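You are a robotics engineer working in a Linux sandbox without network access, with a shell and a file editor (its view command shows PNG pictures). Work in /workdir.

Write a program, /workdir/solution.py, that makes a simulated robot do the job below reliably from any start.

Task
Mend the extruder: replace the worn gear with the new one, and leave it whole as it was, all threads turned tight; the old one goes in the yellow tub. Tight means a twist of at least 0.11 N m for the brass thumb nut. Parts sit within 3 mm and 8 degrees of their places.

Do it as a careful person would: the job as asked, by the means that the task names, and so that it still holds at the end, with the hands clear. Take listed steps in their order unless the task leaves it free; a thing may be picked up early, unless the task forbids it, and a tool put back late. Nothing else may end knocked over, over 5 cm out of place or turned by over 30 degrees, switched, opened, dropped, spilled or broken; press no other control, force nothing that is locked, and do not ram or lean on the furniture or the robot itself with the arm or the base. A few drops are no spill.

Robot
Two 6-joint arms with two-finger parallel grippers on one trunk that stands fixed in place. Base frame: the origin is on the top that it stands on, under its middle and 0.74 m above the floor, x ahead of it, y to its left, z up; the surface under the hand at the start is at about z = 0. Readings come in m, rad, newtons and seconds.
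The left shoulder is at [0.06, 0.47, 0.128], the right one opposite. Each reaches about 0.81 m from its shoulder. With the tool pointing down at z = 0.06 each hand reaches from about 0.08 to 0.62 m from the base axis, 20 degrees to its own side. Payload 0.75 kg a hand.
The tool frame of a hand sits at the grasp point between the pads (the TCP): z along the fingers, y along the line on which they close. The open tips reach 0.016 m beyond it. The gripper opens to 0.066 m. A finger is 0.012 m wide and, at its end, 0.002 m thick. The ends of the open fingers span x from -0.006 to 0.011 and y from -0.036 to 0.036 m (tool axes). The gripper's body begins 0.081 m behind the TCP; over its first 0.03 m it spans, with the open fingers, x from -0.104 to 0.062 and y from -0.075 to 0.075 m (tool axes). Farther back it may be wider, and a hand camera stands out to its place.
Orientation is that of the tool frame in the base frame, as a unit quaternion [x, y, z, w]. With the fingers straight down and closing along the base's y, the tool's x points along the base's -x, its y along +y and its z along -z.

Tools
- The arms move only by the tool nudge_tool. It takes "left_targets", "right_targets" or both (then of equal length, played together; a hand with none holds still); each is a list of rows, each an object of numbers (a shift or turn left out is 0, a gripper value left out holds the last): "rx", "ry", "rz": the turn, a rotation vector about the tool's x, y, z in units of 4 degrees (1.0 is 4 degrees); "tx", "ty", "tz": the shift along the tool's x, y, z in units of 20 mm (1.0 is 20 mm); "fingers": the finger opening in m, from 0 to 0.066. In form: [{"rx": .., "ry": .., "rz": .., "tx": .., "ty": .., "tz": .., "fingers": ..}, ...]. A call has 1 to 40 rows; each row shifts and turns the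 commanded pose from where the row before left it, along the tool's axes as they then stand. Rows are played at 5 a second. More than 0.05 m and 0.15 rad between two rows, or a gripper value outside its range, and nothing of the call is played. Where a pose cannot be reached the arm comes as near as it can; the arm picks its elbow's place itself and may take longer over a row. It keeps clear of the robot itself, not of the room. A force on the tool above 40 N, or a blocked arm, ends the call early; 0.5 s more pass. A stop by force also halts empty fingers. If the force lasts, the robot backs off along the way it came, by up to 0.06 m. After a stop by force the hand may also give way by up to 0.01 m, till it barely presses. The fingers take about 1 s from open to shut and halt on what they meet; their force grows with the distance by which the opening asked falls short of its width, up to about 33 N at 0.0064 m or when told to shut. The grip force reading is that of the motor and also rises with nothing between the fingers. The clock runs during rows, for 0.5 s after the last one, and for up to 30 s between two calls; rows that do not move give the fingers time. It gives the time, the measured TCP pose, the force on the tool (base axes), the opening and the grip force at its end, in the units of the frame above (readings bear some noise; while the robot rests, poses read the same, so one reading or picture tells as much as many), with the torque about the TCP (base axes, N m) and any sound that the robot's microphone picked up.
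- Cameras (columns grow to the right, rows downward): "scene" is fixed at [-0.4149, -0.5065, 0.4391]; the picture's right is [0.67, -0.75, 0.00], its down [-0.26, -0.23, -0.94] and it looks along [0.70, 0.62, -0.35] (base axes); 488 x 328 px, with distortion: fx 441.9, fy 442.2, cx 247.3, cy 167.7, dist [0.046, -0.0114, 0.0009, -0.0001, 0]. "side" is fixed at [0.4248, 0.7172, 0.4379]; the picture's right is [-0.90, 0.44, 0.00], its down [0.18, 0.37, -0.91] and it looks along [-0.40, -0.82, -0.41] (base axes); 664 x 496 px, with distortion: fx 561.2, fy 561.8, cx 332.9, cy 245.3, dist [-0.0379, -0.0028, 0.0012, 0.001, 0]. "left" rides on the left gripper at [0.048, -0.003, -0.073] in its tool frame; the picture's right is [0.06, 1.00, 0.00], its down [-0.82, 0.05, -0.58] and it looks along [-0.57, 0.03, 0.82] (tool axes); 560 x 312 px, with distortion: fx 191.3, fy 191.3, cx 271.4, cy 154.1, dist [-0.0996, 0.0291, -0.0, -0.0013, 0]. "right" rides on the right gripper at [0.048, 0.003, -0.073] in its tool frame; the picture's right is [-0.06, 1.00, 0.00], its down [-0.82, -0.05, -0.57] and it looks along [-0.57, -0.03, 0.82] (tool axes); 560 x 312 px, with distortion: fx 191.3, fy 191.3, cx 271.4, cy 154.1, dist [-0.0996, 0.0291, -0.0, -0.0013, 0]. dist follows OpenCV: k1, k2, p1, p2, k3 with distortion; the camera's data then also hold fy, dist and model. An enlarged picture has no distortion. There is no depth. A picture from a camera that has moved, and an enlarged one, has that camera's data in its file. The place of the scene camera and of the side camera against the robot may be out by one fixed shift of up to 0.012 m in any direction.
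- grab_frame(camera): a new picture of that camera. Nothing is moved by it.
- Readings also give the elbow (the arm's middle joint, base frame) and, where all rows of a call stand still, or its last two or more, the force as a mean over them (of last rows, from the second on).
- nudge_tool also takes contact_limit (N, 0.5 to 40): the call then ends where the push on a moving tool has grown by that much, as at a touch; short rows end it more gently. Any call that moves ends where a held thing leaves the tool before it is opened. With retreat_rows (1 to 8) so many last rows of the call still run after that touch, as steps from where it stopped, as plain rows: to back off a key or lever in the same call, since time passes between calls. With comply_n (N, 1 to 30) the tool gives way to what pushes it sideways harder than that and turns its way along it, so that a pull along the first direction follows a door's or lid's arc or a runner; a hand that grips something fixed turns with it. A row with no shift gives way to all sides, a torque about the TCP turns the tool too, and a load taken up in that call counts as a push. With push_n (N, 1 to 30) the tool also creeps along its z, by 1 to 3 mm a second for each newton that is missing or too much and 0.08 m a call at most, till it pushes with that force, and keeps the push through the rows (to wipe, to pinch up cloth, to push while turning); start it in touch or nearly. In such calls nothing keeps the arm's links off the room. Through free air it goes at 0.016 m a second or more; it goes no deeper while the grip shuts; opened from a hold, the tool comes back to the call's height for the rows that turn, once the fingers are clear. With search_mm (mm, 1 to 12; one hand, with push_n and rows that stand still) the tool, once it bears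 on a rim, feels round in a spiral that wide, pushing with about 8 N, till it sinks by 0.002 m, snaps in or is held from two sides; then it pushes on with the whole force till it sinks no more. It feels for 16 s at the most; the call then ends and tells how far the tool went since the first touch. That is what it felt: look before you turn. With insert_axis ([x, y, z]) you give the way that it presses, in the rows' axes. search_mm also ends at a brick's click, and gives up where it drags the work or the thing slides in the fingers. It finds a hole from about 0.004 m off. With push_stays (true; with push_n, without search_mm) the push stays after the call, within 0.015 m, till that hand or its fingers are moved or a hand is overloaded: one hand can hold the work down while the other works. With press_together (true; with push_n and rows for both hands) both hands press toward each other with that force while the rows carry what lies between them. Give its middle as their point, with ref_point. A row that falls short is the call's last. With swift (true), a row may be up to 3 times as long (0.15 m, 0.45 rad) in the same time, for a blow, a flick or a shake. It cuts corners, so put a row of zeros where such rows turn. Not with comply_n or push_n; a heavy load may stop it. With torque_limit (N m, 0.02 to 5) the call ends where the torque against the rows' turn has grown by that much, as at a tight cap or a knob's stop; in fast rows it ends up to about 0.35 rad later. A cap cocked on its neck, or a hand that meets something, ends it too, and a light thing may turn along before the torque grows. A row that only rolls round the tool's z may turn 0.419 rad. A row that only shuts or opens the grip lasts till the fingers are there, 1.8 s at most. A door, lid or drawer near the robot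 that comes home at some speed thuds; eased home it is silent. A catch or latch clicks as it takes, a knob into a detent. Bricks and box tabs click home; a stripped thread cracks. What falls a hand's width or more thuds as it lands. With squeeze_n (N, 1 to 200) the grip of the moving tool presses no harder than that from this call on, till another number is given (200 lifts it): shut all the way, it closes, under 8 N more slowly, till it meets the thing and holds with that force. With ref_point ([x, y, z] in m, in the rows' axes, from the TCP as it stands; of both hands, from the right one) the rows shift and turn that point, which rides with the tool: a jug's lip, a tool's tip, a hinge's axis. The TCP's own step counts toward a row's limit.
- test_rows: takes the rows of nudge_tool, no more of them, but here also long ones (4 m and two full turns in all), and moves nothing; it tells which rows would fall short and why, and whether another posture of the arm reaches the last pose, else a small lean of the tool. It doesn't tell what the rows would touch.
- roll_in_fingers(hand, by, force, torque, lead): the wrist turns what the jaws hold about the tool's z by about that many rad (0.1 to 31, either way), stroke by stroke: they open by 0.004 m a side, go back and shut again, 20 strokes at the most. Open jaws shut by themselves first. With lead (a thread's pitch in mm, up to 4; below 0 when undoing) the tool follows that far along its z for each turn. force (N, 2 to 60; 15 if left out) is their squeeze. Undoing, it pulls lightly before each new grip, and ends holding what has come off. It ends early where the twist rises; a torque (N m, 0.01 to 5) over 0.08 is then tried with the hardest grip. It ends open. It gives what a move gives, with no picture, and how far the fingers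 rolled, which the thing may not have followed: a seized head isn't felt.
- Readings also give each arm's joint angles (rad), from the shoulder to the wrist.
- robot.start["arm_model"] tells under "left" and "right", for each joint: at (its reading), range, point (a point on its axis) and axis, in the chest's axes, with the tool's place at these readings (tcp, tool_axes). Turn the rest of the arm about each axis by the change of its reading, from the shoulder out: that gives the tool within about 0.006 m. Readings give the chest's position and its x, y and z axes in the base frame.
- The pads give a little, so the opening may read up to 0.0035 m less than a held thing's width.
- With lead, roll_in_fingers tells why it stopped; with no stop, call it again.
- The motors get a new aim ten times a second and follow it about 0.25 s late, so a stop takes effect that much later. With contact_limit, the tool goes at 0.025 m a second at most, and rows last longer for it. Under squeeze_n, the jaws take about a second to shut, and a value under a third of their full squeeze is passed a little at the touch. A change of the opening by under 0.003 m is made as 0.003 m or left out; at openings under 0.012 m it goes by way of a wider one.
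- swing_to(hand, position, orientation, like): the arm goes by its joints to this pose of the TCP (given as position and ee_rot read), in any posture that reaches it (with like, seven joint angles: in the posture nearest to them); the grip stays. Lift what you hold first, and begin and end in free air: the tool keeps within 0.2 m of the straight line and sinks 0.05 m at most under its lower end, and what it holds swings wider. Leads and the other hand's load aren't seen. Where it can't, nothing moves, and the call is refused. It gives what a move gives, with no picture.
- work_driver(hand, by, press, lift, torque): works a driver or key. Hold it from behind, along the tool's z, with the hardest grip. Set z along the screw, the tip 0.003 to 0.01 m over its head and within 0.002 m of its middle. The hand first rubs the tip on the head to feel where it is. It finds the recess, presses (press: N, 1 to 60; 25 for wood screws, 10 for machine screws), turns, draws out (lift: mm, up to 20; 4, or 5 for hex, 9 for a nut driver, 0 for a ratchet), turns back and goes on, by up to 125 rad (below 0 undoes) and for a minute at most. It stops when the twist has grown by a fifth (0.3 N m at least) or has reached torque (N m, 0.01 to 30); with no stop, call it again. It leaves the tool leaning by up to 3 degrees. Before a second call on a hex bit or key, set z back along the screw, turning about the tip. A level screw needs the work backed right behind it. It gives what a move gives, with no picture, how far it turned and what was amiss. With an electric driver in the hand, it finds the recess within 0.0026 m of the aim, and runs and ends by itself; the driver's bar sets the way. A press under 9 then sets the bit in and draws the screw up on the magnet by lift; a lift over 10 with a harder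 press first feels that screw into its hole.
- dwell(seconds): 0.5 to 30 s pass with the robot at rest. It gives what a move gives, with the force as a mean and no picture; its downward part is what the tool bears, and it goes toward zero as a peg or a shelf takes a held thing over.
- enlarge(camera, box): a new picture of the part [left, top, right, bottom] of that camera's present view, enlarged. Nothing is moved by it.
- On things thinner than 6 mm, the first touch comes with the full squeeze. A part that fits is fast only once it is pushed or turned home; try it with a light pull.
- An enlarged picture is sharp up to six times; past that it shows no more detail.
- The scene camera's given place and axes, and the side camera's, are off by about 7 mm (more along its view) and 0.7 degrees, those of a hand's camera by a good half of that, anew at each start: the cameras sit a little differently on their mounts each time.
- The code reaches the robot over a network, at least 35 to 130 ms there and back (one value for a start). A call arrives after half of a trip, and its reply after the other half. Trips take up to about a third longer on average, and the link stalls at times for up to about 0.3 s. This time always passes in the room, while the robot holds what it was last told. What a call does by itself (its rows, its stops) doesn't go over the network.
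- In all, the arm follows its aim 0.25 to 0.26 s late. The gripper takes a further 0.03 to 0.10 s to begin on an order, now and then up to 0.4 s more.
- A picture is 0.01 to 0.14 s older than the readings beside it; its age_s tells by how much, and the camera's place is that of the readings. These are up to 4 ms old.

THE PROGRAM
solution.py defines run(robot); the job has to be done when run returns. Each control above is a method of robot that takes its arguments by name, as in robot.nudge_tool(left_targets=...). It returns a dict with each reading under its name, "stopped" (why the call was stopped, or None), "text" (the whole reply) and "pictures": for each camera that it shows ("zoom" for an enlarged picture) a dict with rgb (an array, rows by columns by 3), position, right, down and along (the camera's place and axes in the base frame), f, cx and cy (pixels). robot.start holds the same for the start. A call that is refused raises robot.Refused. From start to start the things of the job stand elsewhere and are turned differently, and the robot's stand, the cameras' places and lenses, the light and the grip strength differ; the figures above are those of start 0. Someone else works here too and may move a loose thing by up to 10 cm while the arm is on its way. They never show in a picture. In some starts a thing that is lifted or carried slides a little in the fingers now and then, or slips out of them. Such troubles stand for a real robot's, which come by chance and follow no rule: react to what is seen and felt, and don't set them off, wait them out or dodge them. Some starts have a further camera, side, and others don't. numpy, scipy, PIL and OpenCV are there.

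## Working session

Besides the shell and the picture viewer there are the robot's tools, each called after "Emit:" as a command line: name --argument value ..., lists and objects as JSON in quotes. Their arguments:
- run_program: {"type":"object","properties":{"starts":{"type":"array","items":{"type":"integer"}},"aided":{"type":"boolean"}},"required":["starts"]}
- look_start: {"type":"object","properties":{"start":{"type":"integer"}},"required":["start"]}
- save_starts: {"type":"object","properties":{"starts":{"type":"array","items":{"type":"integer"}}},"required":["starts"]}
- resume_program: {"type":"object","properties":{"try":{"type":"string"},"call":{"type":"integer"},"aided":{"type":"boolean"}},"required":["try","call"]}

Start 0 reads:
time: 0.0
left_position: [0.3183, 0.1531, 0.2387]
left_ee_rot: [0.003, 1.0, 0.009, -0.007]
left_force: [-0.4, -0.3, 0.1]
left_wrist_torque: [0.04, 0.02, 0.04]
left_width: 0.0659
left_gripper_force: 0.0
left_joint angles: [0.887, 0.188, 0.0, 1.293, 0.0, 1.682, 0.88]
left_elbow: [0.1319, 0.381, 0.412]
right_position: [0.3342, -0.1086, 0.2387]
right_ee_rot: [-0.005, 1.0, -0.009, -0.006]
right_force: [0.9, 1.3, 0.6]
right_wrist_torque: [0.02, 0.02, -0.01]
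right_width: 0.0659
right_gripper_force: 0.1
right_joint angles: [0.922, 0.365, 0.0, 1.035, 0.0, 1.765, 0.911]
right_elbow: [0.1579, -0.3409, 0.387]
chest position: [-0.0, 0.0001, 0.1279]
chest axes: [[1.0, 0.0004, 0.0], [-0.0004, 1.0, 0.0], [0.0, 0.0, 1.0]]
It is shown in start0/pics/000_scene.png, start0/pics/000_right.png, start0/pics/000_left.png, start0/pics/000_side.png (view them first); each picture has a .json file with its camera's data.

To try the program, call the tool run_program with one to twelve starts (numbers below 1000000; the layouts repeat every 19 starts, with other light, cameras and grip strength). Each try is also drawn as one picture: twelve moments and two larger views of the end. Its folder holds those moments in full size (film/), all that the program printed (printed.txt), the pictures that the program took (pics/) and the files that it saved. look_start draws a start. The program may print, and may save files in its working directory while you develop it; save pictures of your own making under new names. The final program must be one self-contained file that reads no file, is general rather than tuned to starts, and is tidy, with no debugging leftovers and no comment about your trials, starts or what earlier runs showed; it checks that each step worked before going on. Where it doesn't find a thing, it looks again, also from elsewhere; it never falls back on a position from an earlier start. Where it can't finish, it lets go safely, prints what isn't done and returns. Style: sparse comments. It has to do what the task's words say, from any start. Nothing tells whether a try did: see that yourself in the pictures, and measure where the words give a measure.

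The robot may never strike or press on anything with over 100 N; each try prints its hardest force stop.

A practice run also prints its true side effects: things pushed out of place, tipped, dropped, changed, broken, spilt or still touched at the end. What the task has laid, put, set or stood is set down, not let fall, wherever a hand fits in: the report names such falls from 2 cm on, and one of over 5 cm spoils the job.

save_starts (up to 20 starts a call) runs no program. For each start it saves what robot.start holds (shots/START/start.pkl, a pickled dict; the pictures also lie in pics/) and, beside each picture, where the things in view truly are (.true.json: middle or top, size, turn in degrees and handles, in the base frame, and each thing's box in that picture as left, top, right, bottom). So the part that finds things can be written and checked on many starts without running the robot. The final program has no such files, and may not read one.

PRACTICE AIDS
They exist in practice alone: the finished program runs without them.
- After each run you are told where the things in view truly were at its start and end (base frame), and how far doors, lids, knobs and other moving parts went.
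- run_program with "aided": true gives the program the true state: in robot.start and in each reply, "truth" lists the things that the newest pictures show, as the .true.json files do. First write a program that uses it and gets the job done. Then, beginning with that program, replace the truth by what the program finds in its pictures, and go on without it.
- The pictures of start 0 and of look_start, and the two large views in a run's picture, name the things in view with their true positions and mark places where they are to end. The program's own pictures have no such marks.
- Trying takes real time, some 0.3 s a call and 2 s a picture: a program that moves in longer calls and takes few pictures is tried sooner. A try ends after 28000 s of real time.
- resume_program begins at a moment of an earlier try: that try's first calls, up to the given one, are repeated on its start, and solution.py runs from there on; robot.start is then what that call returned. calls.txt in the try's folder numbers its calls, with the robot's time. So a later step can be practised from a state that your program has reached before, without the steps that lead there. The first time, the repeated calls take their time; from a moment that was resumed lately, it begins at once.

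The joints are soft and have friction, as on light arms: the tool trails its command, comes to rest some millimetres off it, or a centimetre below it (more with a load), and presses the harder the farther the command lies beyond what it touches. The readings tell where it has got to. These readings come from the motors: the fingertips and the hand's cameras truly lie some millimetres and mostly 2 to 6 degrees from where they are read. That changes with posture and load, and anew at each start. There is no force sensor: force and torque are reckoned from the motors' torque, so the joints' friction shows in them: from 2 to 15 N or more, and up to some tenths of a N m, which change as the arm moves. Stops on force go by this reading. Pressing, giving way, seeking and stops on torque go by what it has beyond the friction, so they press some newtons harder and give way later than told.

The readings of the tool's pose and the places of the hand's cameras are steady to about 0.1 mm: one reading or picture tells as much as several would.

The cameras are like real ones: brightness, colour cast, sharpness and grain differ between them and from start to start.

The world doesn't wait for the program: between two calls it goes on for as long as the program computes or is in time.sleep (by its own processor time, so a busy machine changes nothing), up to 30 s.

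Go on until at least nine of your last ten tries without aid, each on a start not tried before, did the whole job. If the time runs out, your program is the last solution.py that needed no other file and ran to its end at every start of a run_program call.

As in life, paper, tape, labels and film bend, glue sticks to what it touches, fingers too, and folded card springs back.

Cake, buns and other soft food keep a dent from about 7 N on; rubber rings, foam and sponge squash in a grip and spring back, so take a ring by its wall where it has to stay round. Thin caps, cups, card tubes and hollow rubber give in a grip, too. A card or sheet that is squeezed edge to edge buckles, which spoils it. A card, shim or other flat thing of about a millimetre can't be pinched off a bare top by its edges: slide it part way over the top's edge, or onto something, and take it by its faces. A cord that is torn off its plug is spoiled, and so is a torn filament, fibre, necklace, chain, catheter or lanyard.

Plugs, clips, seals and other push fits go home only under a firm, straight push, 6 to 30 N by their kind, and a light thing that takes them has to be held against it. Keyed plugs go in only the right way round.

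```bash
cd /workdir; ls -laR . | head -50; for f in start0/pics/*.json; do echo $f; cat $f; echo; done; nproc; free -g; python3 -c "import cv2, numpy, scipy; print(cv2.__version__, numpy.__version__, scipy.__version__)"
```

```text
.:
total 16
drwxr-xr-x  4 agent agent 4096 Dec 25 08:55 .
drwxr-xr-x 22 root  root  4096 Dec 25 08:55 ..
drwxr-xr-x  2 agent agent 4096 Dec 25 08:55 pics
drwxr-xr-x  3 agent agent 4096 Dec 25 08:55 start0

./pics:
total 8
drwxr-xr-x 2 agent agent 4096 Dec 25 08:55 .
drwxr-xr-x 4 agent agent 4096 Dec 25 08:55 ..

./start0:
total 12
drwxr-xr-x 3 agent agent 4096 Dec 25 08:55 .
drwxr-xr-x 4 agent agent 4096 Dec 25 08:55 ..
drwxr-xr-x 2 agent agent 4096 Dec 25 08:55 pics

./start0/pics:
total 1160
drwxr-xr-x 2 agent agent   4096 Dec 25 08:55 .
drwxr-xr-x 3 agent agent   4096 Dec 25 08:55 ..
-rw-r--r-- 1 agent agent    275 Jan  1  1970 000_left.json
-rw-r--r-- 1 agent agent 240575 Jan  1  1970 000_left.png
-rw-r--r-- 1 agent agent    277 Jan  1  1970 000_right.json
-rw-r--r-- 1 agent agent 242907 Jan  1  1970 000_right.png
-rw-r--r-- 1 agent agent    277 Jan  1  1970 000_scene.json
-rw-r--r-- 1 agent agent 225783 Jan  1  1970 000_scene.png
-rw-r--r-- 1 agent agent    276 Jan  1  1970 000_side.json
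-rw-r--r-- 1 agent agent 442535 Jan  1  1970 000_side.png
start0/pics/000_left.json
{"position": [0.2709, 0.1499, 0.3118], "right": [-0.0542, 0.9984, 0.0186], "down": [0.8244, 0.0343, 0.5649], "along": [0.5634, 0.0459, -0.8249], "f": 191.3, "cx": 271.4, "cy": 154.1, "fy": 191.3, "dist": [-0.0996, 0.0291, -0.0, -0.0013, 0], "model": "radial", "age_s": 0.121}
start0/pics/000_right.json
{"position": [0.2867, -0.1052, 0.3117], "right": [0.0495, 0.9986, -0.0175], "down": [0.8243, -0.031, 0.5653], "along": [0.5639, -0.0424, -0.8248], "f": 191.3, "cx": 271.4, "cy": 154.1, "fy": 191.3, "dist": [-0.0996, 0.0291, -0.0, -0.0013, 0], "model": "radial", "age_s": 0.136}
start0/pics/000_scene.json
{"position": [-0.4149, -0.5065, 0.4391], "right": [0.6663, -0.7457, 0.0], "down": [-0.2616, -0.2337, -0.9365], "along": [0.6983, 0.624, -0.3508], "f": 441.9, "cx": 247.3, "cy": 167.7, "fy": 442.2, "dist": [0.046, -0.0114, 0.0009, -0.0001, 0], "model": "radial", "age_s": 0.115}
start0/pics/000_side.json
{"position": [0.4248, 0.7172, 0.4379], "right": [-0.8981, 0.4398, 0.0], "down": [0.1808, 0.3692, -0.9116], "along": [-0.4009, -0.8187, -0.4111], "f": 561.2, "cx": 332.9, "cy": 245.3, "fy": 561.8, "dist": [-0.0379, -0.0028, 0.0012, 0.001, 0], "model": "radial", "age_s": 0.114}
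2
               total        used        free      shared  buff/cache   available
Mem:               3           0           3           0           0           3
Swap:              0           0           0
4.12.0 2.3.5 1.16.1
```

View /workdir/start0/pics/000_scene.png

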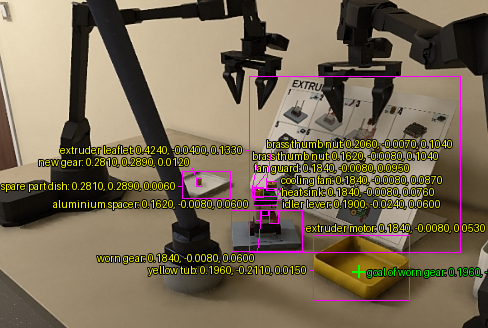

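View /workdir/start0/pics/000_side.png

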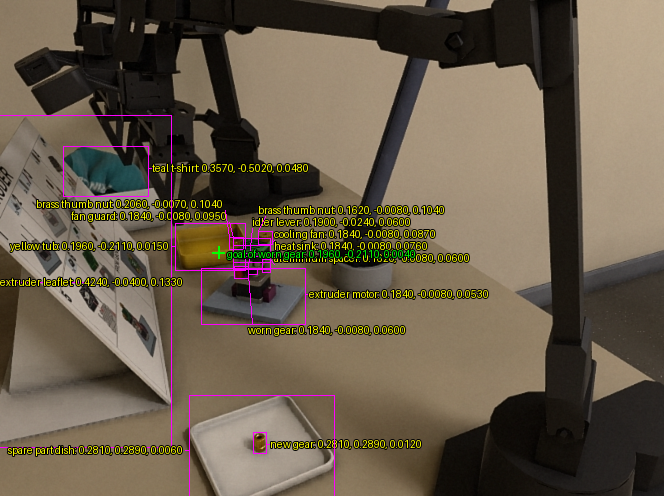

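View /workdir/start0/pics/000_left.png

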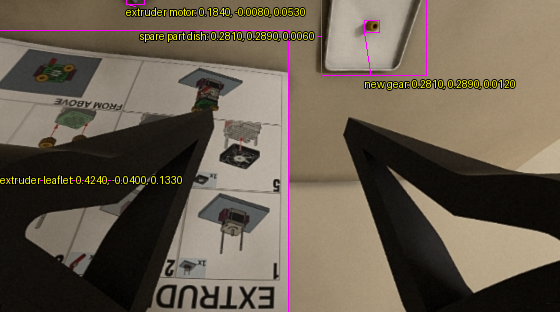

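View /workdir/start0/pics/000_right.png

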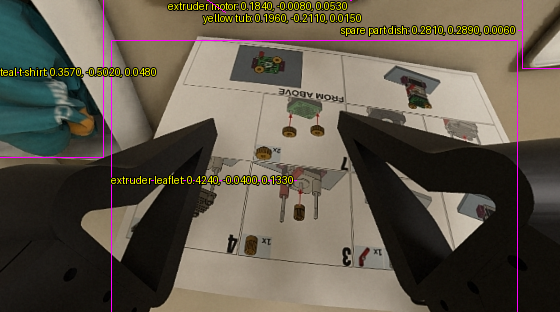

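Emit:
save_starts --starts '[0,1,2,3,4,5,6,7,8,9,10,11,12,13,14,15,16,17,18]'

```text
shots/0: start.pkl, pics/000_scene.true.json, pics/000_right.true.json, pics/000_left.true.json, pics/000_side.true.json
shots/1: start.pkl, pics/000_scene.true.json, pics/000_right.true.json, pics/000_left.true.json, pics/000_side.true.json
shots/2: start.pkl, pics/000_scene.true.json, pics/000_right.true.json, pics/000_left.true.json, pics/000_side.true.json
shots/3: start.pkl, pics/000_scene.true.json, pics/000_right.true.json, pics/000_left.true.json, pics/000_side.true.json
shots/4: start.pkl, pics/000_scene.true.json, pics/000_right.true.json, pics/000_left.true.json, pics/000_side.true.json
shots/5: start.pkl, pics/000_scene.true.json, pics/000_right.true.json, pics/000_left.true.json, pics/000_side.true.json
shots/6: start.pkl, pics/000_scene.true.json, pics/000_right.true.json, pics/000_left.true.json, pics/000_side.true.json
shots/7: start.pkl, pics/000_scene.true.json, pics/000_right.true.json, pics/000_left.true.json, pics/000_side.true.json
shots/8: start.pkl, pics/000_scene.true.json, pics/000_right.true.json, pics/000_left.true.json, pics/000_side.true.json
shots/9: start.pkl, pics/000_scene.true.json, pics/000_right.true.json, pics/000_left.true.json, pics/000_side.true.json
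shots/10: start.pkl, pics/000_scene.true.json, pics/000_right.true.json, pics/000_left.true.json, pics/000_side.true.json
shots/11: start.pkl, pics/000_scene.true.json, pics/000_right.true.json, pics/000_left.true.json, pics/000_side.true.json
shots/12: start.pkl, pics/000_scene.true.json, pics/000_right.true.json, pics/000_left.true.json, pics/000_side.true.json
shots/13: start.pkl, pics/000_scene.true.json, pics/000_right.true.json, pics/000_left.true.json, pics/000_side.true.json
shots/14: start.pkl, pics/000_scene.true.json, pics/000_right.true.json, pics/000_left.true.json, pics/000_side.true.json
shots/15: start.pkl, pics/000_scene.true.json, pics/000_right.true.json, pics/000_left.true.json, pics/000_side.true.json
shots/16: start.pkl, pics/000_scene.true.json, pics/000_right.true.json, pics/000_left.true.json, pics/000_side.true.json
shots/17: start.pkl, pics/000_scene.true.json, pics/000_right.true.json, pics/000_left.true.json, pics/000_side.true.json
shots/18: start.pkl, pics/000_scene.true.json, pics/000_right.true.json, pics/000_left.true.json, pics/000_side.true.json
```

```bash
cd /workdir; ls shots/0 shots/0/pics; cat shots/0/pics/000_scene.true.json; echo; python3 -c "
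import pickle
d=pickle.load(open('shots/0/start.pkl','rb'))
for k,v in d.items():
    if k=='pictures':
        for c,p in v.items(): print(c,{a:(b.shape if hasattr(b,'shape') and a=='rgb' else b) for a,b in p.items()})
    else: print(k,repr(v))
"
```

```text
shots/0:
pics
start.pkl

shots/0/pics:
000_left.json
000_left.png
000_left.true.json
000_right.json
000_right.png
000_right.true.json
000_scene.json
000_scene.png
000_scene.true.json
000_side.json
000_side.png
000_side.true.json
{"time_s": 0.0, "things": [{"name": "extruder motor", "centre": [0.184, -0.008, 0.053], "size": [0.13, 0.1, 0.106], "yaw": -44.0, "tilt": 0, "foot_top_z": [0.0, 0.106], "box": [231, 210, 302, 251]}, {"name": "idler lever", "centre": [0.19, -0.024, 0.06], "size": [0.011, 0.057, 0.02], "yaw": -44.0, "tilt": 0, "foot_top_z": [0.05, 0.07], "box": [269, 210, 278, 223]}, {"name": "aluminium spacer", "centre": [0.162, -0.008, 0.06], "size": [0.011, 0.011, 0.02], "yaw": -44.0, "tilt": 0, "foot_top_z": [0.05, 0.07], "box": [255, 210, 260, 220]}, {"name": "heat sink", "centre": [0.184, -0.008, 0.076], "size": [0.042, 0.042, 0.012], "yaw": -44.0, "tilt": 0, "foot_top_z": [0.07, 0.082], "box": [253, 200, 277, 210]}, {"name": "cooling fan", "centre": [0.184, -0.008, 0.087], "size": [0.042, 0.042, 0.01], "yaw": -44.0, "tilt": 0, "foot_top_z": [0.082, 0.092], "box": [253, 196, 277, 205]}, {"name": "fan guard", "centre": [0.184, -0.008, 0.095], "size": [0.042, 0.042, 0.006], "yaw": -44.0, "tilt": 0, "foot_top_z": [0.092, 0.098], "box": [254, 188, 277, 200]}, {"name": "new gear", "centre": [0.281, 0.289, 0.012], "size": [0.012, 0.012, 0.016], "yaw": -87.0, "tilt": 0, "foot_top_z": [0.004, 0.02], "box": [196, 178, 201, 186]}, {"name": "brass thumb nut", "centre": [0.162, -0.008, 0.104], "size": [0.02, 0.02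, 0.013], "yaw": -44.0, "tilt": 0, "foot_top_z": [0.098, 0.111], "box": [252, 187, 263, 197]}, {"name": "brass thumb nut", "centre": [0.206, -0.007, 0.104], "size": [0.02, 0.02, 0.013], "yaw": -44.0, "tilt": 0, "foot_top_z": [0.098, 0.111], "box": [266, 181, 277, 190]}, {"name": "worn gear", "centre": [0.184, -0.008, 0.06], "size": [0.012, 0.012, 0.016], "yaw": -44.0, "tilt": 0, "foot_top_z": [0.052, 0.068], "box": [261, 210, 268, 215]}, {"name": "yellow tub", "top": [0.196, -0.211, 0.004], "size": [0.108, 0.108], "yaw": -97.0}, {"name": "extruder leaflet", "centre": [0.424, -0.04, 0.133], "size": [0.42, 0.193, 0.265], "yaw": -96.0, "tilt": 0, "foot_top_z": [0.0, 0.265], "box": [249, 76, 460, 252]}, {"name": "spare part dish", "centre": [0.281, 0.289, 0.006], "size": [0.12, 0.12, 0.012], "yaw": -87.0, "tilt": 0, "foot_top_z": [0.0, 0.012], "box": [182, 171, 230, 198]}, {"name": "yellow tub", "centre": [0.196, -0.211, 0.015], "size": [0.12, 0.12, 0.03], "yaw": -97.0, "tilt": 0, "foot_top_z": [0.0, 0.03], "box": [313, 235, 409, 300]}, {"name": "teal t-shirt", "centre": [0.357, -0.502, 0.048], "corners": [[0.267, -0.431, 0.007], [0.293, -0.65, 0.011], [0.442, -0.603, 0.006], [0.421, -0.427, 0.065]], "top_z": 0.148, "own_corners": [[0.263, -0.511, 0.007], [0.368, -0.483, 0.006], [0.277, -0.631, 0.016], [0.288, -0.443, 0.005]], "lies_open": 0.12, "neck": [0.468, -0.535, 0.009]}]}
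stopped None
text 'time: 0.0\nleft_position: [0.3183, 0.1531, 0.2387]\nleft_ee_rot: [0.003, 1.0, 0.009, -0.007]\nleft_force: [-0.4, -0.3, 0.1]\nleft_wrist_torque: [0.04, 0.02, 0.04]\nleft_width: 0.0659\nleft_gripper_force: 0.0\nleft_joint angles: [0.887, 0.188, 0.0, 1.293, 0.0, 1.682, 0.88]\nleft_elbow: [0.1319, 0.381, 0.412]\nright_position: [0.3342, -0.1086, 0.2387]\nright_ee_rot: [-0.005, 1.0, -0.009, -0.006]\nright_force: [0.9, 1.3, 0.6]\nright_wrist_torque: [0.02, 0.02, -0.01]\nright_width: 0.0659\nright_gripper_force: 0.1\nright_joint angles: [0.922, 0.365, 0.0, 1.035, 0.0, 1.765, 0.911]\nright_elbow: [0.1579, -0.3409, 0.387]\nchest position: [-0.0, 0.0001, 0.1279]\nchest axes: [[1.0, 0.0004, 0.0], [-0.0004, 1.0, 0.0], [0.0, 0.0, 1.0]]'
time 0.0
left_position [0.3183, 0.1531, 0.2387]
left_ee_rot [0.003, 1.0, 0.009, -0.007]
left_force [-0.4, -0.3, 0.1]
left_wrist_torque [0.04, 0.02, 0.04]
left_width 0.0659
left_gripper_force 0.0
left_joint angles [0.887, 0.188, 0.0, 1.293, 0.0, 1.682, 0.88]
left_elbow [0.1319, 0.381, 0.412]
right_position [0.3342, -0.1086, 0.2387]
right_ee_rot [-0.005, 1.0, -0.009, -0.006]
right_force [0.9, 1.3, 0.6]
right_wrist_torque [0.02, 0.02, -0.01]
right_width 0.0659
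right_gripper_force 0.1
right_joint angles [0.922, 0.365, 0.0, 1.035, 0.0, 1.765, 0.911]
right_elbow [0.1579, -0.3409, 0.387]
chest position [-0.0, 0.0001, 0.1279]
chest axes [[1.0, 0.0004, 0.0], [-0.0004, 1.0, 0.0], [0.0, 0.0, 1.0]]
scene {'position': array([-0.4149, -0.5065,  0.4391]), 'right': array([ 0.6663, -0.7457,  0.    ]), 'down': array([-0.2616, -0.2337, -0.9365]), 'along': array([ 0.6983,  0.624 , -0.3508]), 'f': 441.9, 'cx': 247.3, 'cy': 167.7, 'fy': 442.2, 'dist': array([ 0.046 , -0.0114,  0.0009, -0.0001,  0.    ]), 'model': 'radial', 'age_s': 0.115, 'rgb': (328, 488, 3)}
right {'position': array([ 0.2867, -0.1052,  0.3117]), 'right': array([ 0.0495,  0.9986, -0.0175]), 'down': array([ 0.8243, -0.031 ,  0.5653]), 'along': array([ 0.5639, -0.0424, -0.8248]), 'f': 191.3, 'cx': 271.4, 'cy': 154.1, 'fy': 191.3, 'dist': array([-0.0996,  0.0291, -0.    , -0.0013,  0.    ]), 'model': 'radial', 'age_s': 0.136, 'rgb': (312, 560, 3)}
left {'position': array([0.2709, 0.1499, 0.3118]), 'right': array([-0.0542,  0.9984,  0.0186]), 'down': array([0.8244, 0.0343, 0.5649]), 'along': array([ 0.5634,  0.0459, -0.8249]), 'f': 191.3, 'cx': 271.4, 'cy': 154.1, 'fy': 191.3, 'dist': array([-0.0996,  0.0291, -0.    , -0.0013,  0.    ]), 'model': 'radial', 'age_s': 0.121, 'rgb': (312, 560, 3)}
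side {'position': array([0.4248, 0.7172, 0.4379]), 'right': array([-0.8981,  0.4398,  0.    ]), 'down': array([ 0.1808,  0.3692, -0.9116]), 'along': array([-0.4009, -0.8187, -0.4111]), 'f': 561.2, 'cx': 332.9, 'cy': 245.3, 'fy': 561.8, 'dist': array([-0.0379, -0.0028,  0.0012,  0.001 ,  0.    ]), 'model': 'radial', 'age_s': 0.114, 'rgb': (496, 664, 3)}
arm_model {'left': {'at': [0.88715, 0.1885, 0.0, 1.29294, 0.0, 1.68285, 0.88017], 'range': [[-3.05433, 3.05433], [-1.81514, 1.22173], [0.0, 0.0], [0.03491, 3.10669], [-3.05433, 3.05433], [-1.8326, 2.19911], [-3.05433, 3.05433]], 'point': [[0.06, 0.47, -0.048], [0.06, 0.47, 0.0], [0.06, 0.47, 0.0], [0.1325, 0.3811, 0.2836], [0.2583, 0.2267, 0.3014], [0.3212, 0.1494, 0.3103], [0.3197, 0.1513, 0.2056]], 'axis': [[0.0, 0.0, -1.0], [0.7752, 0.6317, 0.0], [0.0, 0.0, 0.0], [0.7752, 0.6317, 0.0], [-0.6291, 0.7722, -0.0892], [0.7752, 0.6317, 0.0], [0.0144, -0.0177, 0.9997]], 'slides': [False, False, False, False, False, False, False], 'tcp': [0.3184, 0.153, 0.1106], 'tool_axes': [[-0.9999, 0.0059, 0.0137], [0.0062, 0.9998, 0.0176], [-0.0136, 0.0177, -0.9998]]}, 'right': {'at': [0.92136, 0.3639, 0.0, 1.03498, 0.00052, 1.7647, 0.91106], 'range': [[-3.05433, 3.05433], [-1.81514, 1.22173], [0.0, 0.0], [0.03491, 3.10669], [-3.05433, 3.05433], [-1.8326, 2.19911], [-3.05433, 3.05433]], 'point': [[0.06, -0.47, -0.048], [0.06, -0.47, 0.0], [0.06, -0.47, 0.0], [0.1582, -0.3406, 0.2592], [0.2774, -0.1837, 0.2934], [0.3369, -0.1052, 0.3105], [0.3355, -0.107, 0.2058]], 'axis': [[0.0, 0.0, 1.0], [-0.7965, 0.6047, 0.0], [0.0, 0.0, 0.0], [-0.7965, 0.6047, 0.0], [0.5958, 0.7847, 0.1711], [-0.7965, 0.6046, 0.0005], [-0.0136, -0.0172, -0.9998]], 'slides': [False, False, False, False, False, False, False], 'tcp': [0.3343, -0.1086, 0.1108], 'tool_axes':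 [[-0.9999, -0.0096, 0.013], [-0.0098, 0.9998, -0.0171], [-0.0129, -0.0172, -0.9998]]}}
```

```bash
cd /workdir; python3 -c "
import json,glob,pickle
for s in range(19):
    d=pickle.load(open(f'shots/{s}/start.pkl','rb'))
    print('==',s,d['left_position'],d['right_position'],d['chest position'],{c:(p['rgb'].shape[:2],round(p['f'])) for c,p in d['pictures'].items()}, d['pictures']['scene']['position'], d['pictures'].get('side',{}).get('position'))
    seen={}
    for f in glob.glob(f'shots/{s}/pics/*.true.json'):
        for t in json.load(open(f))['things']:
            if 'centre' in t: seen[(t['name'],tuple(t['centre']))]=t
    for k,t in sorted(seen.items()):
        print('   ',t['name'],t['centre'],t.get('size'),t.get('yaw'))
"
```

```text
== 0 [0.3183, 0.1531, 0.2387] [0.3342, -0.1086, 0.2387] [-0.0, 0.0001, 0.1279] {'scene': ((328, 488), 442), 'right': ((312, 560), 191), 'left': ((312, 560), 191), 'side': ((496, 664), 561)} [-0.4149 -0.5065  0.4391] [0.4248 0.7172 0.4379]
    aluminium spacer [0.162, -0.008, 0.06] [0.011, 0.011, 0.02] -44.0
    brass thumb nut [0.162, -0.008, 0.104] [0.02, 0.02, 0.013] -44.0
    brass thumb nut [0.206, -0.007, 0.104] [0.02, 0.02, 0.013] -44.0
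    cooling fan [0.184, -0.008, 0.087] [0.042, 0.042, 0.01] -44.0
    extruder leaflet [0.424, -0.04, 0.133] [0.42, 0.193, 0.265] -96.0
    extruder motor [0.184, -0.008, 0.053] [0.13, 0.1, 0.106] -44.0
    fan guard [0.184, -0.008, 0.095] [0.042, 0.042, 0.006] -44.0
    heat sink [0.184, -0.008, 0.076] [0.042, 0.042, 0.012] -44.0
    idler lever [0.19, -0.024, 0.06] [0.011, 0.057, 0.02] -44.0
    new gear [0.281, 0.289, 0.012] [0.012, 0.012, 0.016] -87.0
    spare part dish [0.281, 0.289, 0.006] [0.12, 0.12, 0.012] -87.0
    teal t-shirt [0.357, -0.502, 0.048] None None
    worn gear [0.184, -0.008, 0.06] [0.012, 0.012, 0.016] -44.0
    yellow tub [0.196, -0.211, 0.015] [0.12, 0.12, 0.03] -97.0
== 1 [0.2875, 0.0179, 0.2375] [0.3708, -0.338, 0.2405] [-0.0001, 0.0001, 0.1281] {'scene': ((328, 488), 442), 'right': ((312, 560), 191), 'left': ((312, 560), 191), 'side': ((496, 664), 611)} [-0.4113 -0.5687  0.4242] [-0.0803  0.7317  0.4235]
    aluminium spacer [0.131, -0.081, 0.06] [0.011, 0.011, 0.02] -45.0
    brass thumb nut [0.131, -0.081, 0.104] [0.02, 0.02, 0.013] -45.0
    brass thumb nut [0.175, -0.081, 0.104] [0.02, 0.02, 0.013] -45.0
    cooling fan [0.153, -0.081, 0.087] [0.042, 0.042, 0.01] -45.0
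    extruder leaflet [0.585, -0.052, 0.133] [0.42, 0.193, 0.265] -93.0
    extruder motor [0.153, -0.081, 0.053] [0.13, 0.1, 0.106] -45.0
    fan guard [0.153, -0.081, 0.095] [0.042, 0.042, 0.006] -45.0
    heat sink [0.153, -0.081, 0.076] [0.042, 0.042, 0.012] -45.0
    idler lever [0.159, -0.097, 0.06] [0.011, 0.057, 0.02] -45.0
    new gear [0.348, 0.274, 0.012] [0.012, 0.012, 0.016] -91.0
    spare part dish [0.348, 0.274, 0.006] [0.12, 0.12, 0.012] -91.0
    teal t-shirt [0.507, -0.552, 0.048] None None
    wash basket [0.515, -0.575, 0.043] [0.3, 0.24, 0.085] -90.0
    worn gear [0.153, -0.081, 0.06] [0.012, 0.012, 0.016] -45.0
    yellow tub [0.313, -0.285, 0.015] [0.12, 0.12, 0.03] -99.0
== 2 [0.2875, 0.0241, 0.2375] [0.3319, -0.2539, 0.2704] [0.0001, 0.0, 0.128] {'scene': ((328, 488), 442), 'right': ((312, 560), 191), 'left': ((312, 560), 191), 'side': ((496, 664), 615)} [-0.292   0.4367  0.5668] [0.2779 0.6968 0.3154]
    aluminium spacer [0.24, -0.063, 0.06] [0.011, 0.011, 0.02] -124.0
    brass thumb nut [0.24, -0.063, 0.104] [0.02, 0.02, 0.013] -124.0
    brass thumb nut [0.249, -0.106, 0.104] [0.02, 0.02, 0.013] -124.0
    cooling fan [0.245, -0.084, 0.087] [0.042, 0.042, 0.01] -124.0
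    extruder leaflet [0.453, -0.076, 0.133] [0.42, 0.193, 0.265] -90.0
    extruder motor [0.245, -0.084, 0.053] [0.13, 0.1, 0.106] -124.0
    fan guard [0.245, -0.084, 0.095] [0.042, 0.042, 0.006] -124.0
    heat sink [0.245, -0.084, 0.076] [0.042, 0.042, 0.012] -124.0
    idler lever [0.23, -0.093, 0.06] [0.011, 0.057, 0.02] -124.0
    new gear [0.241, 0.195, 0.012] [0.012, 0.012, 0.016] -128.0
    spare part dish [0.241, 0.195, 0.006] [0.12, 0.12, 0.012] -128.0
    teal t-shirt [0.357, -0.602, 0.048] None None
    wash basket [0.365, -0.625, 0.043] [0.3, 0.24, 0.085] -90.0
    worn gear [0.245, -0.084, 0.06] [0.012, 0.012, 0.016] -124.0
    yellow tub [0.238, -0.277, 0.015] [0.12, 0.12, 0.03] -107.0
== 3 [0.3382, 0.1002, 0.2379] [0.2822, -0.2137, 0.3136] [0.0001, 0.0001, 0.1279] {'scene': ((328, 488), 442), 'right': ((312, 560), 191), 'left': ((312, 560), 191), 'side': ((496, 664), 614)} [-0.225   0.6166  0.3941] [0.3636 0.7335 0.393 ]
    aluminium spacer [0.268, -0.055, 0.06] [0.011, 0.011, 0.02] -71.0
    brass thumb nut [0.268, -0.055, 0.104] [0.02, 0.02, 0.013] -71.0
    brass thumb nut [0.307, -0.075, 0.104] [0.02, 0.02, 0.013] -71.0
    cooling fan [0.287, -0.065, 0.087] [0.042, 0.042, 0.01] -71.0
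    extruder leaflet [0.506, 0.057, 0.133] [0.42, 0.193, 0.265] -84.0
    extruder motor [0.287, -0.065, 0.053] [0.13, 0.1, 0.106] -71.0
    fan guard [0.287, -0.065, 0.095] [0.042, 0.042, 0.006] -71.0
    heat sink [0.287, -0.065, 0.076] [0.042, 0.042, 0.012] -71.0
    idler lever [0.285, -0.082, 0.06] [0.011, 0.057, 0.02] -71.0
    new gear [0.247, 0.238, 0.012] [0.012, 0.012, 0.016] -81.0
    spare part dish [0.247, 0.238, 0.006] [0.12, 0.12, 0.012] -81.0
    worn gear [0.287, -0.065, 0.06] [0.012, 0.012, 0.016] -71.0
    yellow tub [0.334, -0.258, 0.015] [0.12, 0.12, 0.03] -96.0
== 4 [0.3323, 0.1196, 0.2385] [0.3148, -0.1588, 0.2391] [-0.0001, -0.0001, 0.128] {'scene': ((328, 488), 442), 'right': ((312, 560), 191), 'left': ((312, 560), 191), 'side': ((496, 664), 642)} [-0.3134 -0.602   0.4138] [0.1016 0.75   0.4126]
    aluminium spacer [0.202, -0.021, 0.06] [0.011, 0.011, 0.02] -102.0
    brass thumb nut [0.202, -0.021, 0.104] [0.02, 0.02, 0.013] -102.0
    brass thumb nut [0.226, -0.058, 0.104] [0.02, 0.02, 0.013] -102.0
    cooling fan [0.214, -0.04, 0.087] [0.042, 0.042, 0.01] -102.0
    extruder leaflet [0.49, -0.031, 0.133] [0.42, 0.193, 0.265] -88.0
    extruder motor [0.214, -0.04, 0.053] [0.13, 0.1, 0.106] -102.0
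    fan guard [0.214, -0.04, 0.095] [0.042, 0.042, 0.006] -102.0
    heat sink [0.214, -0.04, 0.076] [0.042, 0.042, 0.012] -102.0
    idler lever [0.203, -0.053, 0.06] [0.011, 0.057, 0.02] -102.0
    new gear [0.289, 0.274, 0.012] [0.012, 0.012, 0.016] -80.0
    spare part dish [0.289, 0.274, 0.006] [0.12, 0.12, 0.012] -80.0
    teal t-shirt [0.407, -0.552, 0.048] None None
    worn gear [0.214, -0.04, 0.06] [0.012, 0.012, 0.016] -102.0
    yellow tub [0.245, -0.247, 0.015] [0.12, 0.12, 0.03] -95.0
== 5 [0.2863, 0.0325, 0.2373] [0.3544, -0.2204, 0.2396] [0.0001, 0.0, 0.128] {'scene': ((328, 488), 442), 'right': ((312, 560), 191), 'left': ((312, 560), 191), 'side': ((496, 664), 633)} [0.3512 0.6824 0.3202] [-0.2263  0.5936  0.4701]
    aluminium spacer [0.238, -0.035, 0.06] [0.011, 0.011, 0.02] -102.0
    brass thumb nut [0.238, -0.035, 0.104] [0.02, 0.02, 0.013] -102.0
    brass thumb nut [0.262, -0.072, 0.104] [0.02, 0.02, 0.013] -102.0
    cooling fan [0.25, -0.054, 0.087] [0.042, 0.042, 0.01] -102.0
    extruder leaflet [0.43, 0.005, 0.133] [0.42, 0.193, 0.265] -90.0
    extruder motor [0.25, -0.054, 0.053] [0.13, 0.1, 0.106] -102.0
    fan guard [0.25, -0.054, 0.095] [0.042, 0.042, 0.006] -102.0
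    heat sink [0.25, -0.054, 0.076] [0.042, 0.042, 0.012] -102.0
    idler lever [0.239, -0.067, 0.06] [0.011, 0.057, 0.02] -102.0
    new gear [0.128, 0.19, 0.012] [0.012, 0.012, 0.016] -123.0
    spare part dish [0.128, 0.19, 0.006] [0.12, 0.12, 0.012] -123.0
    teal t-shirt [0.307, -0.552, 0.048] None None
    wash basket [0.315, -0.575, 0.043] [0.3, 0.24, 0.085] -90.0
    worn gear [0.25, -0.054, 0.06] [0.012, 0.012, 0.016] -102.0
    yellow tub [0.225, -0.266, 0.015] [0.12, 0.12, 0.03] -111.0
== 6 [0.3336, 0.1156, 0.2386] [0.3284, -0.127, 0.2391] [0.0001, -0.0001, 0.128] {'scene': ((328, 488), 442), 'right': ((312, 560), 191), 'left': ((312, 560), 191), 'side': ((496, 664), 642)} [-0.3656  0.5296  0.3582] [-0.463  -0.5729  0.3584]
    aluminium spacer [0.199, 0.036, 0.06] [0.011, 0.011, 0.02] -101.0
    brass thumb nut [0.199, 0.036, 0.104] [0.02, 0.02, 0.013] -101.0
    brass thumb nut [0.223, -0.001, 0.104] [0.02, 0.02, 0.013] -101.0
    cooling fan [0.211, 0.017, 0.087] [0.042, 0.042, 0.01] -101.0
    extruder leaflet [0.446, -0.059, 0.133] [0.42, 0.193, 0.265] -96.0
    extruder motor [0.211, 0.017, 0.053] [0.13, 0.1, 0.106] -101.0
    fan guard [0.211, 0.017, 0.095] [0.042, 0.042, 0.006] -101.0
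    heat sink [0.211, 0.017, 0.076] [0.042, 0.042, 0.012] -101.0
    idler lever [0.2, 0.004, 0.06] [0.011, 0.057, 0.02] -101.0
    new gear [0.162, 0.193, 0.012] [0.012, 0.012, 0.016] -73.0
    spare part dish [0.162, 0.193, 0.006] [0.12, 0.12, 0.012] -73.0
    worn gear [0.211, 0.017, 0.06] [0.012, 0.012, 0.016] -101.0
    yellow tub [0.203, -0.288, 0.015] [0.12, 0.12, 0.03] -64.0
== 7 [0.3304, 0.1256, 0.2385] [0.3182, -0.1523, 0.2392] [0.0, -0.0, 0.1279] {'scene': ((328, 488), 442), 'right': ((312, 560), 191), 'left': ((312, 560), 191), 'side': ((496, 664), 631)} [-0.328   0.5525  0.3327] [0.4971 0.6715 0.3322]
    aluminium spacer [0.188, 0.022, 0.06] [0.011, 0.011, 0.02] -80.0
    brass thumb nut [0.188, 0.022, 0.104] [0.02, 0.02, 0.013] -80.0
    brass thumb nut [0.224, -0.003, 0.104] [0.02, 0.02, 0.013] -80.0
    cooling fan [0.206, 0.009, 0.087] [0.042, 0.042, 0.01] -80.0
    extruder leaflet [0.5, -0.042, 0.133] [0.42, 0.193, 0.265] -87.0
    extruder motor [0.206, 0.009, 0.053] [0.13, 0.1, 0.106] -80.0
    fan guard [0.206, 0.009, 0.095] [0.042, 0.042, 0.006] -80.0
    heat sink [0.206, 0.009, 0.076] [0.042, 0.042, 0.012] -80.0
    idler lever [0.201, -0.008, 0.06] [0.011, 0.057, 0.02] -80.0
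    new gear [0.219, 0.229, 0.012] [0.012, 0.012, 0.016] -123.0
    spare part dish [0.219, 0.229, 0.006] [0.12, 0.12, 0.012] -123.0
    teal t-shirt [0.407, -0.502, 0.048] None None
    wash basket [0.415, -0.525, 0.043] [0.3, 0.24, 0.085] -90.0
    worn gear [0.206, 0.009, 0.06] [0.012, 0.012, 0.016] -80.0
    yellow tub [0.24, -0.193, 0.015] [0.12, 0.12, 0.03] -87.0
== 8 [0.3001, 0.4709, 0.3243] [0.2974, -0.4216, 0.333] [0.0001, 0.0002, 0.1281] {'scene': ((328, 488), 434), 'right': ((312, 560), 191), 'left': ((312, 560), 191), 'side': ((496, 664), 642)} [-0.242   0.7702  0.6457] [-0.7188  1.403   0.7229]
    aluminium spacer [0.142, -0.07, 0.06] [0.011, 0.011, 0.02] -136.0
    brass thumb nut [0.141, -0.114, 0.104] [0.02, 0.02, 0.013] -136.0
    brass thumb nut [0.142, -0.07, 0.104] [0.02, 0.02, 0.013] -136.0
    cooling fan [0.142, -0.092, 0.087] [0.042, 0.042, 0.01] -136.0
    extruder leaflet [0.391, -0.142, 0.133] [0.42, 0.193, 0.265] -100.0
    extruder motor [0.142, -0.092, 0.053] [0.13, 0.1, 0.106] -136.0
    fan guard [0.142, -0.092, 0.095] [0.042, 0.042, 0.006] -136.0
    heat sink [0.142, -0.092, 0.076] [0.042, 0.042, 0.012] -136.0
    idler lever [0.125, -0.097, 0.06] [0.011, 0.057, 0.02] -136.0
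    new gear [0.123, 0.233, 0.012] [0.012, 0.012, 0.016] -98.0
    spare part dish [0.123, 0.233, 0.006] [0.12, 0.12, 0.012] -98.0
    teal t-shirt [0.307, -0.602, 0.048] None None
    wash basket [0.315, -0.625, 0.043] [0.3, 0.24, 0.085] -90.0
    yellow tub [0.14, -0.29, 0.015] [0.12, 0.12, 0.03] -68.0
== 9 [0.337, 0.2483, 0.2634] [0.2872, -0.0125, 0.2374] [-0.0001, -0.0, 0.128] {'scene': ((328, 488), 442), 'right': ((312, 560), 191), 'left': ((312, 560), 191), 'side': ((496, 664), 642)} [-0.2906  0.6358  0.3461] [0.3694 1.0782 0.417 ]
    aluminium spacer [0.19, 0.087, 0.06] [0.011, 0.011, 0.02] -123.0
    brass thumb nut [0.19, 0.087, 0.104] [0.02, 0.02, 0.013] -123.0
    brass thumb nut [0.2, 0.044, 0.104] [0.02, 0.02, 0.013] -123.0
    cooling fan [0.195, 0.066, 0.087] [0.042, 0.042, 0.01] -123.0
    extruder leaflet [0.392, 0.04, 0.133] [0.42, 0.193, 0.265] -89.0
    extruder motor [0.195, 0.066, 0.053] [0.13, 0.1, 0.106] -123.0
    fan guard [0.195, 0.066, 0.095] [0.042, 0.042, 0.006] -123.0
    heat sink [0.195, 0.066, 0.076] [0.042, 0.042, 0.012] -123.0
    idler lever [0.18, 0.057, 0.06] [0.011, 0.057, 0.02] -123.0
    new gear [0.188, 0.273, 0.012] [0.012, 0.012, 0.016] -79.0
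    spare part dish [0.188, 0.273, 0.006] [0.12, 0.12, 0.012] -79.0
    worn gear [0.195, 0.066, 0.06] [0.012, 0.012, 0.016] -123.0
    yellow tub [0.178, -0.26, 0.015] [0.12, 0.12, 0.03] -103.0
== 10 [0.3334, 0.3591, 0.3232] [0.2872, -0.0063, 0.2375] [0.0001, 0.0001, 0.1279] {'scene': ((328, 488), 442), 'right': ((312, 560), 191), 'left': ((312, 560), 191), 'side': ((496, 664), 642)} [-0.4128 -0.5246  0.3815] [0.215  0.8412 0.3811]
    aluminium spacer [0.192, 0.118, 0.06] [0.011, 0.011, 0.02] -94.0
    brass thumb nut [0.192, 0.118, 0.104] [0.02, 0.02, 0.013] -94.0
    brass thumb nut [0.221, 0.085, 0.104] [0.02, 0.02, 0.013] -94.0
    cooling fan [0.206, 0.101, 0.087] [0.042, 0.042, 0.01] -94.0
    extruder leaflet [0.509, -0.059, 0.133] [0.42, 0.193, 0.265] -96.0
    extruder motor [0.206, 0.101, 0.053] [0.13, 0.1, 0.106] -94.0
    fan guard [0.206, 0.101, 0.095] [0.042, 0.042, 0.006] -94.0
    heat sink [0.206, 0.101, 0.076] [0.042, 0.042, 0.012] -94.0
    idler lever [0.198, 0.086, 0.06] [0.011, 0.057, 0.02] -94.0
    new gear [0.332, 0.263, 0.012] [0.012, 0.012, 0.016] -105.0
    spare part dish [0.332, 0.263, 0.006] [0.12, 0.12, 0.012] -105.0
    worn gear [0.206, 0.101, 0.06] [0.012, 0.012, 0.016] -94.0
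    yellow tub [0.256, -0.229, 0.015] [0.12, 0.12, 0.03] -51.0
== 11 [0.3231, 0.1432, 0.2389] [0.3291, -0.1254, 0.2383] [-0.0, -0.0001, 0.1278] {'scene': ((328, 488), 442), 'right': ((312, 560), 191), 'left': ((312, 560), 191), 'side': ((496, 664), 625)} [-0.3856  0.6179  0.3499] [0.5189 0.7467 0.3016]
    aluminium spacer [0.163, 0.0, 0.06] [0.011, 0.011, 0.02] -130.0
    brass thumb nut [0.163, 0.0, 0.104] [0.02, 0.02, 0.013] -130.0
    brass thumb nut [0.167, -0.043, 0.104] [0.02, 0.02, 0.013] -130.0
    cooling fan [0.165, -0.022, 0.087] [0.042, 0.042, 0.01] -130.0
    extruder leaflet [0.498, -0.073, 0.133] [0.42, 0.193, 0.265] -90.0
    extruder motor [0.165, -0.022, 0.053] [0.13, 0.1, 0.106] -130.0
    fan guard [0.165, -0.022, 0.095] [0.042, 0.042, 0.006] -130.0
    heat sink [0.165, -0.022, 0.076] [0.042, 0.042, 0.012] -130.0
    idler lever [0.15, -0.029, 0.06] [0.011, 0.057, 0.02] -130.0
    new gear [0.298, 0.299, 0.012] [0.012, 0.012, 0.016] -64.0
    spare part dish [0.298, 0.299, 0.006] [0.12, 0.12, 0.012] -64.0
    worn gear [0.165, -0.022, 0.06] [0.012, 0.012, 0.016] -130.0
    yellow tub [0.287, -0.234, 0.015] [0.12, 0.12, 0.03] -106.0
== 12 [0.3962, 0.4712, 0.2842] [0.3849, -0.4625, 0.291] [0.0, -0.0001, 0.1279] {'scene': ((328, 488), 402), 'right': ((312, 560), 191), 'left': ((312, 560), 191), 'side': ((496, 664), 642)} [-0.3152  0.7781  0.5519] [0.3742 0.9207 0.4079]
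    aluminium spacer [0.122, -0.072, 0.06] [0.011, 0.011, 0.02] -84.0
    brass thumb nut [0.122, -0.072, 0.104] [0.02, 0.02, 0.013] -84.0
    brass thumb nut [0.156, -0.1, 0.104] [0.02, 0.02, 0.013] -84.0
    cooling fan [0.139, -0.086, 0.087] [0.042, 0.042, 0.01] -84.0
    extruder motor [0.139, -0.086, 0.053] [0.13, 0.1, 0.106] -84.0
    fan guard [0.139, -0.086, 0.095] [0.042, 0.042, 0.006] -84.0
    heat sink [0.139, -0.086, 0.076] [0.042, 0.042, 0.012] -84.0
    idler lever [0.133, -0.102, 0.06] [0.011, 0.057, 0.02] -84.0
    new gear [0.223, 0.251, 0.012] [0.012, 0.012, 0.016] -110.0
    spare part dish [0.223, 0.251, 0.006] [0.12, 0.12, 0.012] -110.0
    teal t-shirt [0.407, -0.552, 0.048] None None
    wash basket [0.415, -0.575, 0.043] [0.3, 0.24, 0.085] -90.0
    worn gear [0.139, -0.086, 0.06] [0.012, 0.012, 0.016] -84.0
    yellow tub [0.253, -0.291, 0.015] [0.12, 0.12, 0.03] -97.0
== 13 [0.3271, 0.3732, 0.2946] [0.3949, -0.4701, 0.2025] [0.0, -0.0001, 0.1279] {'scene': ((328, 488), 442), 'right': ((312, 560), 191), 'left': ((312, 560), 191), 'side': ((496, 664), 642)} [-0.4796  1.0156  0.5609] [0.3644 0.8316 0.3757]
    aluminium spacer [0.108, 0.13, 0.06] [0.011, 0.011, 0.02] -92.0
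    brass thumb nut [0.108, 0.13, 0.104] [0.02, 0.02, 0.013] -92.0
    brass thumb nut [0.138, 0.098, 0.104] [0.02, 0.02, 0.013] -92.0
    cooling fan [0.123, 0.114, 0.087] [0.042, 0.042, 0.01] -92.0
    extruder leaflet [0.454, 0.056, 0.133] [0.42, 0.193, 0.265] -89.0
    extruder motor [0.123, 0.114, 0.053] [0.13, 0.1, 0.106] -92.0
    fan guard [0.123, 0.114, 0.095] [0.042, 0.042, 0.006] -92.0
    heat sink [0.123, 0.114, 0.076] [0.042, 0.042, 0.012] -92.0
    idler lever [0.115, 0.099, 0.06] [0.011, 0.057, 0.02] -92.0
    new gear [0.212, 0.288, 0.012] [0.012, 0.012, 0.016] -86.0
    spare part dish [0.212, 0.288, 0.006] [0.12, 0.12, 0.012] -86.0
    teal t-shirt [0.357, -0.502, 0.048] None None
    wash basket [0.365, -0.525, 0.043] [0.3, 0.24, 0.085] -90.0
    worn gear [0.123, 0.114, 0.06] [0.012, 0.012, 0.016] -92.0
    yellow tub [0.256, -0.253, 0.015] [0.12, 0.12, 0.03] -87.0
== 14 [0.2989, 0.1896, 0.2683] [0.3462, -0.0637, 0.2376] [0.0, -0.0001, 0.128] {'scene': ((328, 488), 442), 'right': ((312, 560), 191), 'left': ((312, 560), 191), 'side': ((496, 664), 642)} [-0.3593 -0.6146  0.4171] [-0.1962  0.6665  0.4174]
    aluminium spacer [0.178, 0.086, 0.06] [0.011, 0.011, 0.02] -135.0
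    brass thumb nut [0.178, 0.042, 0.104] [0.02, 0.02, 0.013] -135.0
    brass thumb nut [0.178, 0.086, 0.104] [0.02, 0.02, 0.013] -135.0
    cooling fan [0.178, 0.064, 0.087] [0.042, 0.042, 0.01] -135.0
    extruder leaflet [0.457, -0.056, 0.133] [0.42, 0.193, 0.265] -95.0
    extruder motor [0.178, 0.064, 0.053] [0.13, 0.1, 0.106] -135.0
    fan guard [0.178, 0.064, 0.095] [0.042, 0.042, 0.006] -135.0
    heat sink [0.178, 0.064, 0.076] [0.042, 0.042, 0.012] -135.0
    idler lever [0.162, 0.059, 0.06] [0.011, 0.057, 0.02] -135.0
    new gear [0.243, 0.247, 0.012] [0.012, 0.012, 0.016] -64.0
    spare part dish [0.243, 0.247, 0.006] [0.12, 0.12, 0.012] -64.0
    worn gear [0.178, 0.064, 0.06] [0.012, 0.012, 0.016] -135.0
    yellow tub [0.228, -0.255, 0.015] [0.12, 0.12, 0.03] -116.0
== 15 [0.3197, 0.1503, 0.2392] [0.2784, -0.0713, 0.2778] [0.0, 0.0001, 0.128] {'scene': ((328, 488), 442), 'right': ((312, 560), 191), 'left': ((312, 560), 191), 'side': ((496, 664), 642)} [-0.3665 -0.5488  0.312 ] [-0.0801  0.6935  0.313 ]
    aluminium spacer [0.21, 0.05, 0.06] [0.011, 0.011, 0.02] -141.0
    brass thumb nut [0.205, 0.007, 0.104] [0.02, 0.02, 0.013] -141.0
    brass thumb nut [0.21, 0.05, 0.104] [0.02, 0.02, 0.013] -141.0
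    cooling fan [0.208, 0.029, 0.087] [0.042, 0.042, 0.01] -141.0
    extruder leaflet [0.494, -0.062, 0.133] [0.42, 0.193, 0.265] -101.0
    extruder motor [0.208, 0.029, 0.053] [0.13, 0.1, 0.106] -141.0
    fan guard [0.208, 0.029, 0.095] [0.042, 0.042, 0.006] -141.0
    heat sink [0.208, 0.029, 0.076] [0.042, 0.042, 0.012] -141.0
    idler lever [0.191, 0.025, 0.06] [0.011, 0.057, 0.02] -141.0
    new gear [0.228, 0.2, 0.012] [0.012, 0.012, 0.016] -85.0
    spare part dish [0.228, 0.2, 0.006] [0.12, 0.12, 0.012] -85.0
    worn gear [0.208, 0.029, 0.06] [0.012, 0.012, 0.016] -141.0
    yellow tub [0.234, -0.229, 0.015] [0.12, 0.12, 0.03] -78.0
== 16 [0.3143, 0.1626, 0.2814] [0.3279, -0.1294, 0.2389] [0.0, 0.0001, 0.128] {'scene': ((328, 488), 442), 'right': ((312, 560), 191), 'left': ((312, 560), 191), 'side': ((496, 664), 639)} [-0.3785 -0.48    0.4601] [0.1269 0.7813 0.4618]
    aluminium spacer [0.248, 0.021, 0.06] [0.011, 0.011, 0.02] -96.0
    brass thumb nut [0.248, 0.021, 0.104] [0.02, 0.02, 0.013] -96.0
    brass thumb nut [0.275, -0.013, 0.104] [0.02, 0.02, 0.013] -96.0
    cooling fan [0.262, 0.004, 0.087] [0.042, 0.042, 0.01] -96.0
    extruder leaflet [0.449, 0.023, 0.133] [0.42, 0.193, 0.265] -92.0
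    extruder motor [0.262, 0.004, 0.053] [0.13, 0.1, 0.106] -96.0
    fan guard [0.262, 0.004, 0.095] [0.042, 0.042, 0.006] -96.0
    heat sink [0.262, 0.004, 0.076] [0.042, 0.042, 0.012] -96.0
    idler lever [0.253, -0.01, 0.06] [0.011, 0.057, 0.02] -96.0
    new gear [0.224, 0.326, 0.012] [0.012, 0.012, 0.016] -127.0
    spare part dish [0.224, 0.326, 0.006] [0.12, 0.12, 0.012] -127.0
    teal t-shirt [0.357, -0.502, 0.048] None None
    worn gear [0.262, 0.004, 0.06] [0.012, 0.012, 0.016] -96.0
    yellow tub [0.168, -0.173, 0.015] [0.12, 0.12, 0.03] -71.0
== 17 [0.2752, 0.0865, 0.2705] [0.3032, -0.1814, 0.2596] [0.0001, -0.0, 0.128] {'scene': ((328, 488), 442), 'right': ((312, 560), 191), 'left': ((312, 560), 191), 'side': ((496, 664), 602)} [-0.3321  0.6303  0.3708] [0.2546 0.75   0.3703]
    aluminium spacer [0.227, -0.02, 0.06] [0.011, 0.011, 0.02] -111.0
    brass thumb nut [0.227, -0.02, 0.104] [0.02, 0.02, 0.013] -111.0
    brass thumb nut [0.245, -0.06, 0.104] [0.02, 0.02, 0.013] -111.0
    cooling fan [0.236, -0.04, 0.087] [0.042, 0.042, 0.01] -111.0
    extruder leaflet [0.42, -0.02, 0.133] [0.42, 0.193, 0.265] -91.0
    extruder motor [0.236, -0.04, 0.053] [0.13, 0.1, 0.106] -111.0
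    fan guard [0.236, -0.04, 0.095] [0.042, 0.042, 0.006] -111.0
    heat sink [0.236, -0.04, 0.076] [0.042, 0.042, 0.012] -111.0
    idler lever [0.223, -0.052, 0.06] [0.011, 0.057, 0.02] -111.0
    new gear [0.14, 0.269, 0.012] [0.012, 0.012, 0.016] -122.0
    spare part dish [0.14, 0.269, 0.006] [0.12, 0.12, 0.012] -122.0
    teal t-shirt [0.307, -0.552, 0.048] None None
    worn gear [0.236, -0.04, 0.06] [0.012, 0.012, 0.016] -111.0
    yellow tub [0.175, -0.246, 0.015] [0.12, 0.12, 0.03] -65.0
== 18 [0.3693, 0.2652, 0.2393] [0.3395, -0.0933, 0.2382] [0.0002, 0.0001, 0.1281] {'scene': ((328, 488), 438), 'right': ((312, 560), 191), 'left': ((312, 560), 191), 'side': ((496, 664), 642)} [-0.3199 -0.5955  0.4227] [-0.2062  0.6328  0.4939]
    aluminium spacer [0.177, 0.054, 0.06] [0.011, 0.011, 0.02] -60.0
    brass thumb nut [0.177, 0.054, 0.104] [0.02, 0.02, 0.013] -60.0
    brass thumb nut [0.22, 0.042, 0.104] [0.02, 0.02, 0.013] -60.0
    cooling fan [0.198, 0.048, 0.087] [0.042, 0.042, 0.01] -60.0
    extruder leaflet [0.41, 0.0, 0.133] [0.42, 0.193, 0.265] -92.0
    extruder motor [0.198, 0.048, 0.053] [0.13, 0.1, 0.106] -60.0
    fan guard [0.198, 0.048, 0.095] [0.042, 0.042, 0.006] -60.0
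    heat sink [0.198, 0.048, 0.076] [0.042, 0.042, 0.012] -60.0
    idler lever [0.2, 0.031, 0.06] [0.011, 0.057, 0.02] -60.0
    new gear [0.206, 0.286, 0.012] [0.012, 0.012, 0.016] -58.0
    spare part dish [0.206, 0.286, 0.006] [0.12, 0.12, 0.012] -58.0
    worn gear [0.198, 0.048, 0.06] [0.012, 0.012, 0.016] -60.0
    yellow tub [0.185, -0.241, 0.015] [0.12, 0.12, 0.03] -82.0
```

```bash
cd /workdir; python3 -c "
import cv2,numpy as np
ims=[]
for s in range(19):
    im=cv2.imread(f'shots/{s}/pics/000_scene.png')
    im=cv2.resize(im,(488,328)); cv2.putText(im,str(s),(5,25),0,0.8,(0,255,255),2); ims.append(im)
ims.append(ims[0]*0)
cv2.imwrite('pics/scenes_a.png',np.vstack([np.hstack(ims[i*4:i*4+4]) for i in range(5)]))
"
```

```text
(no output)
```

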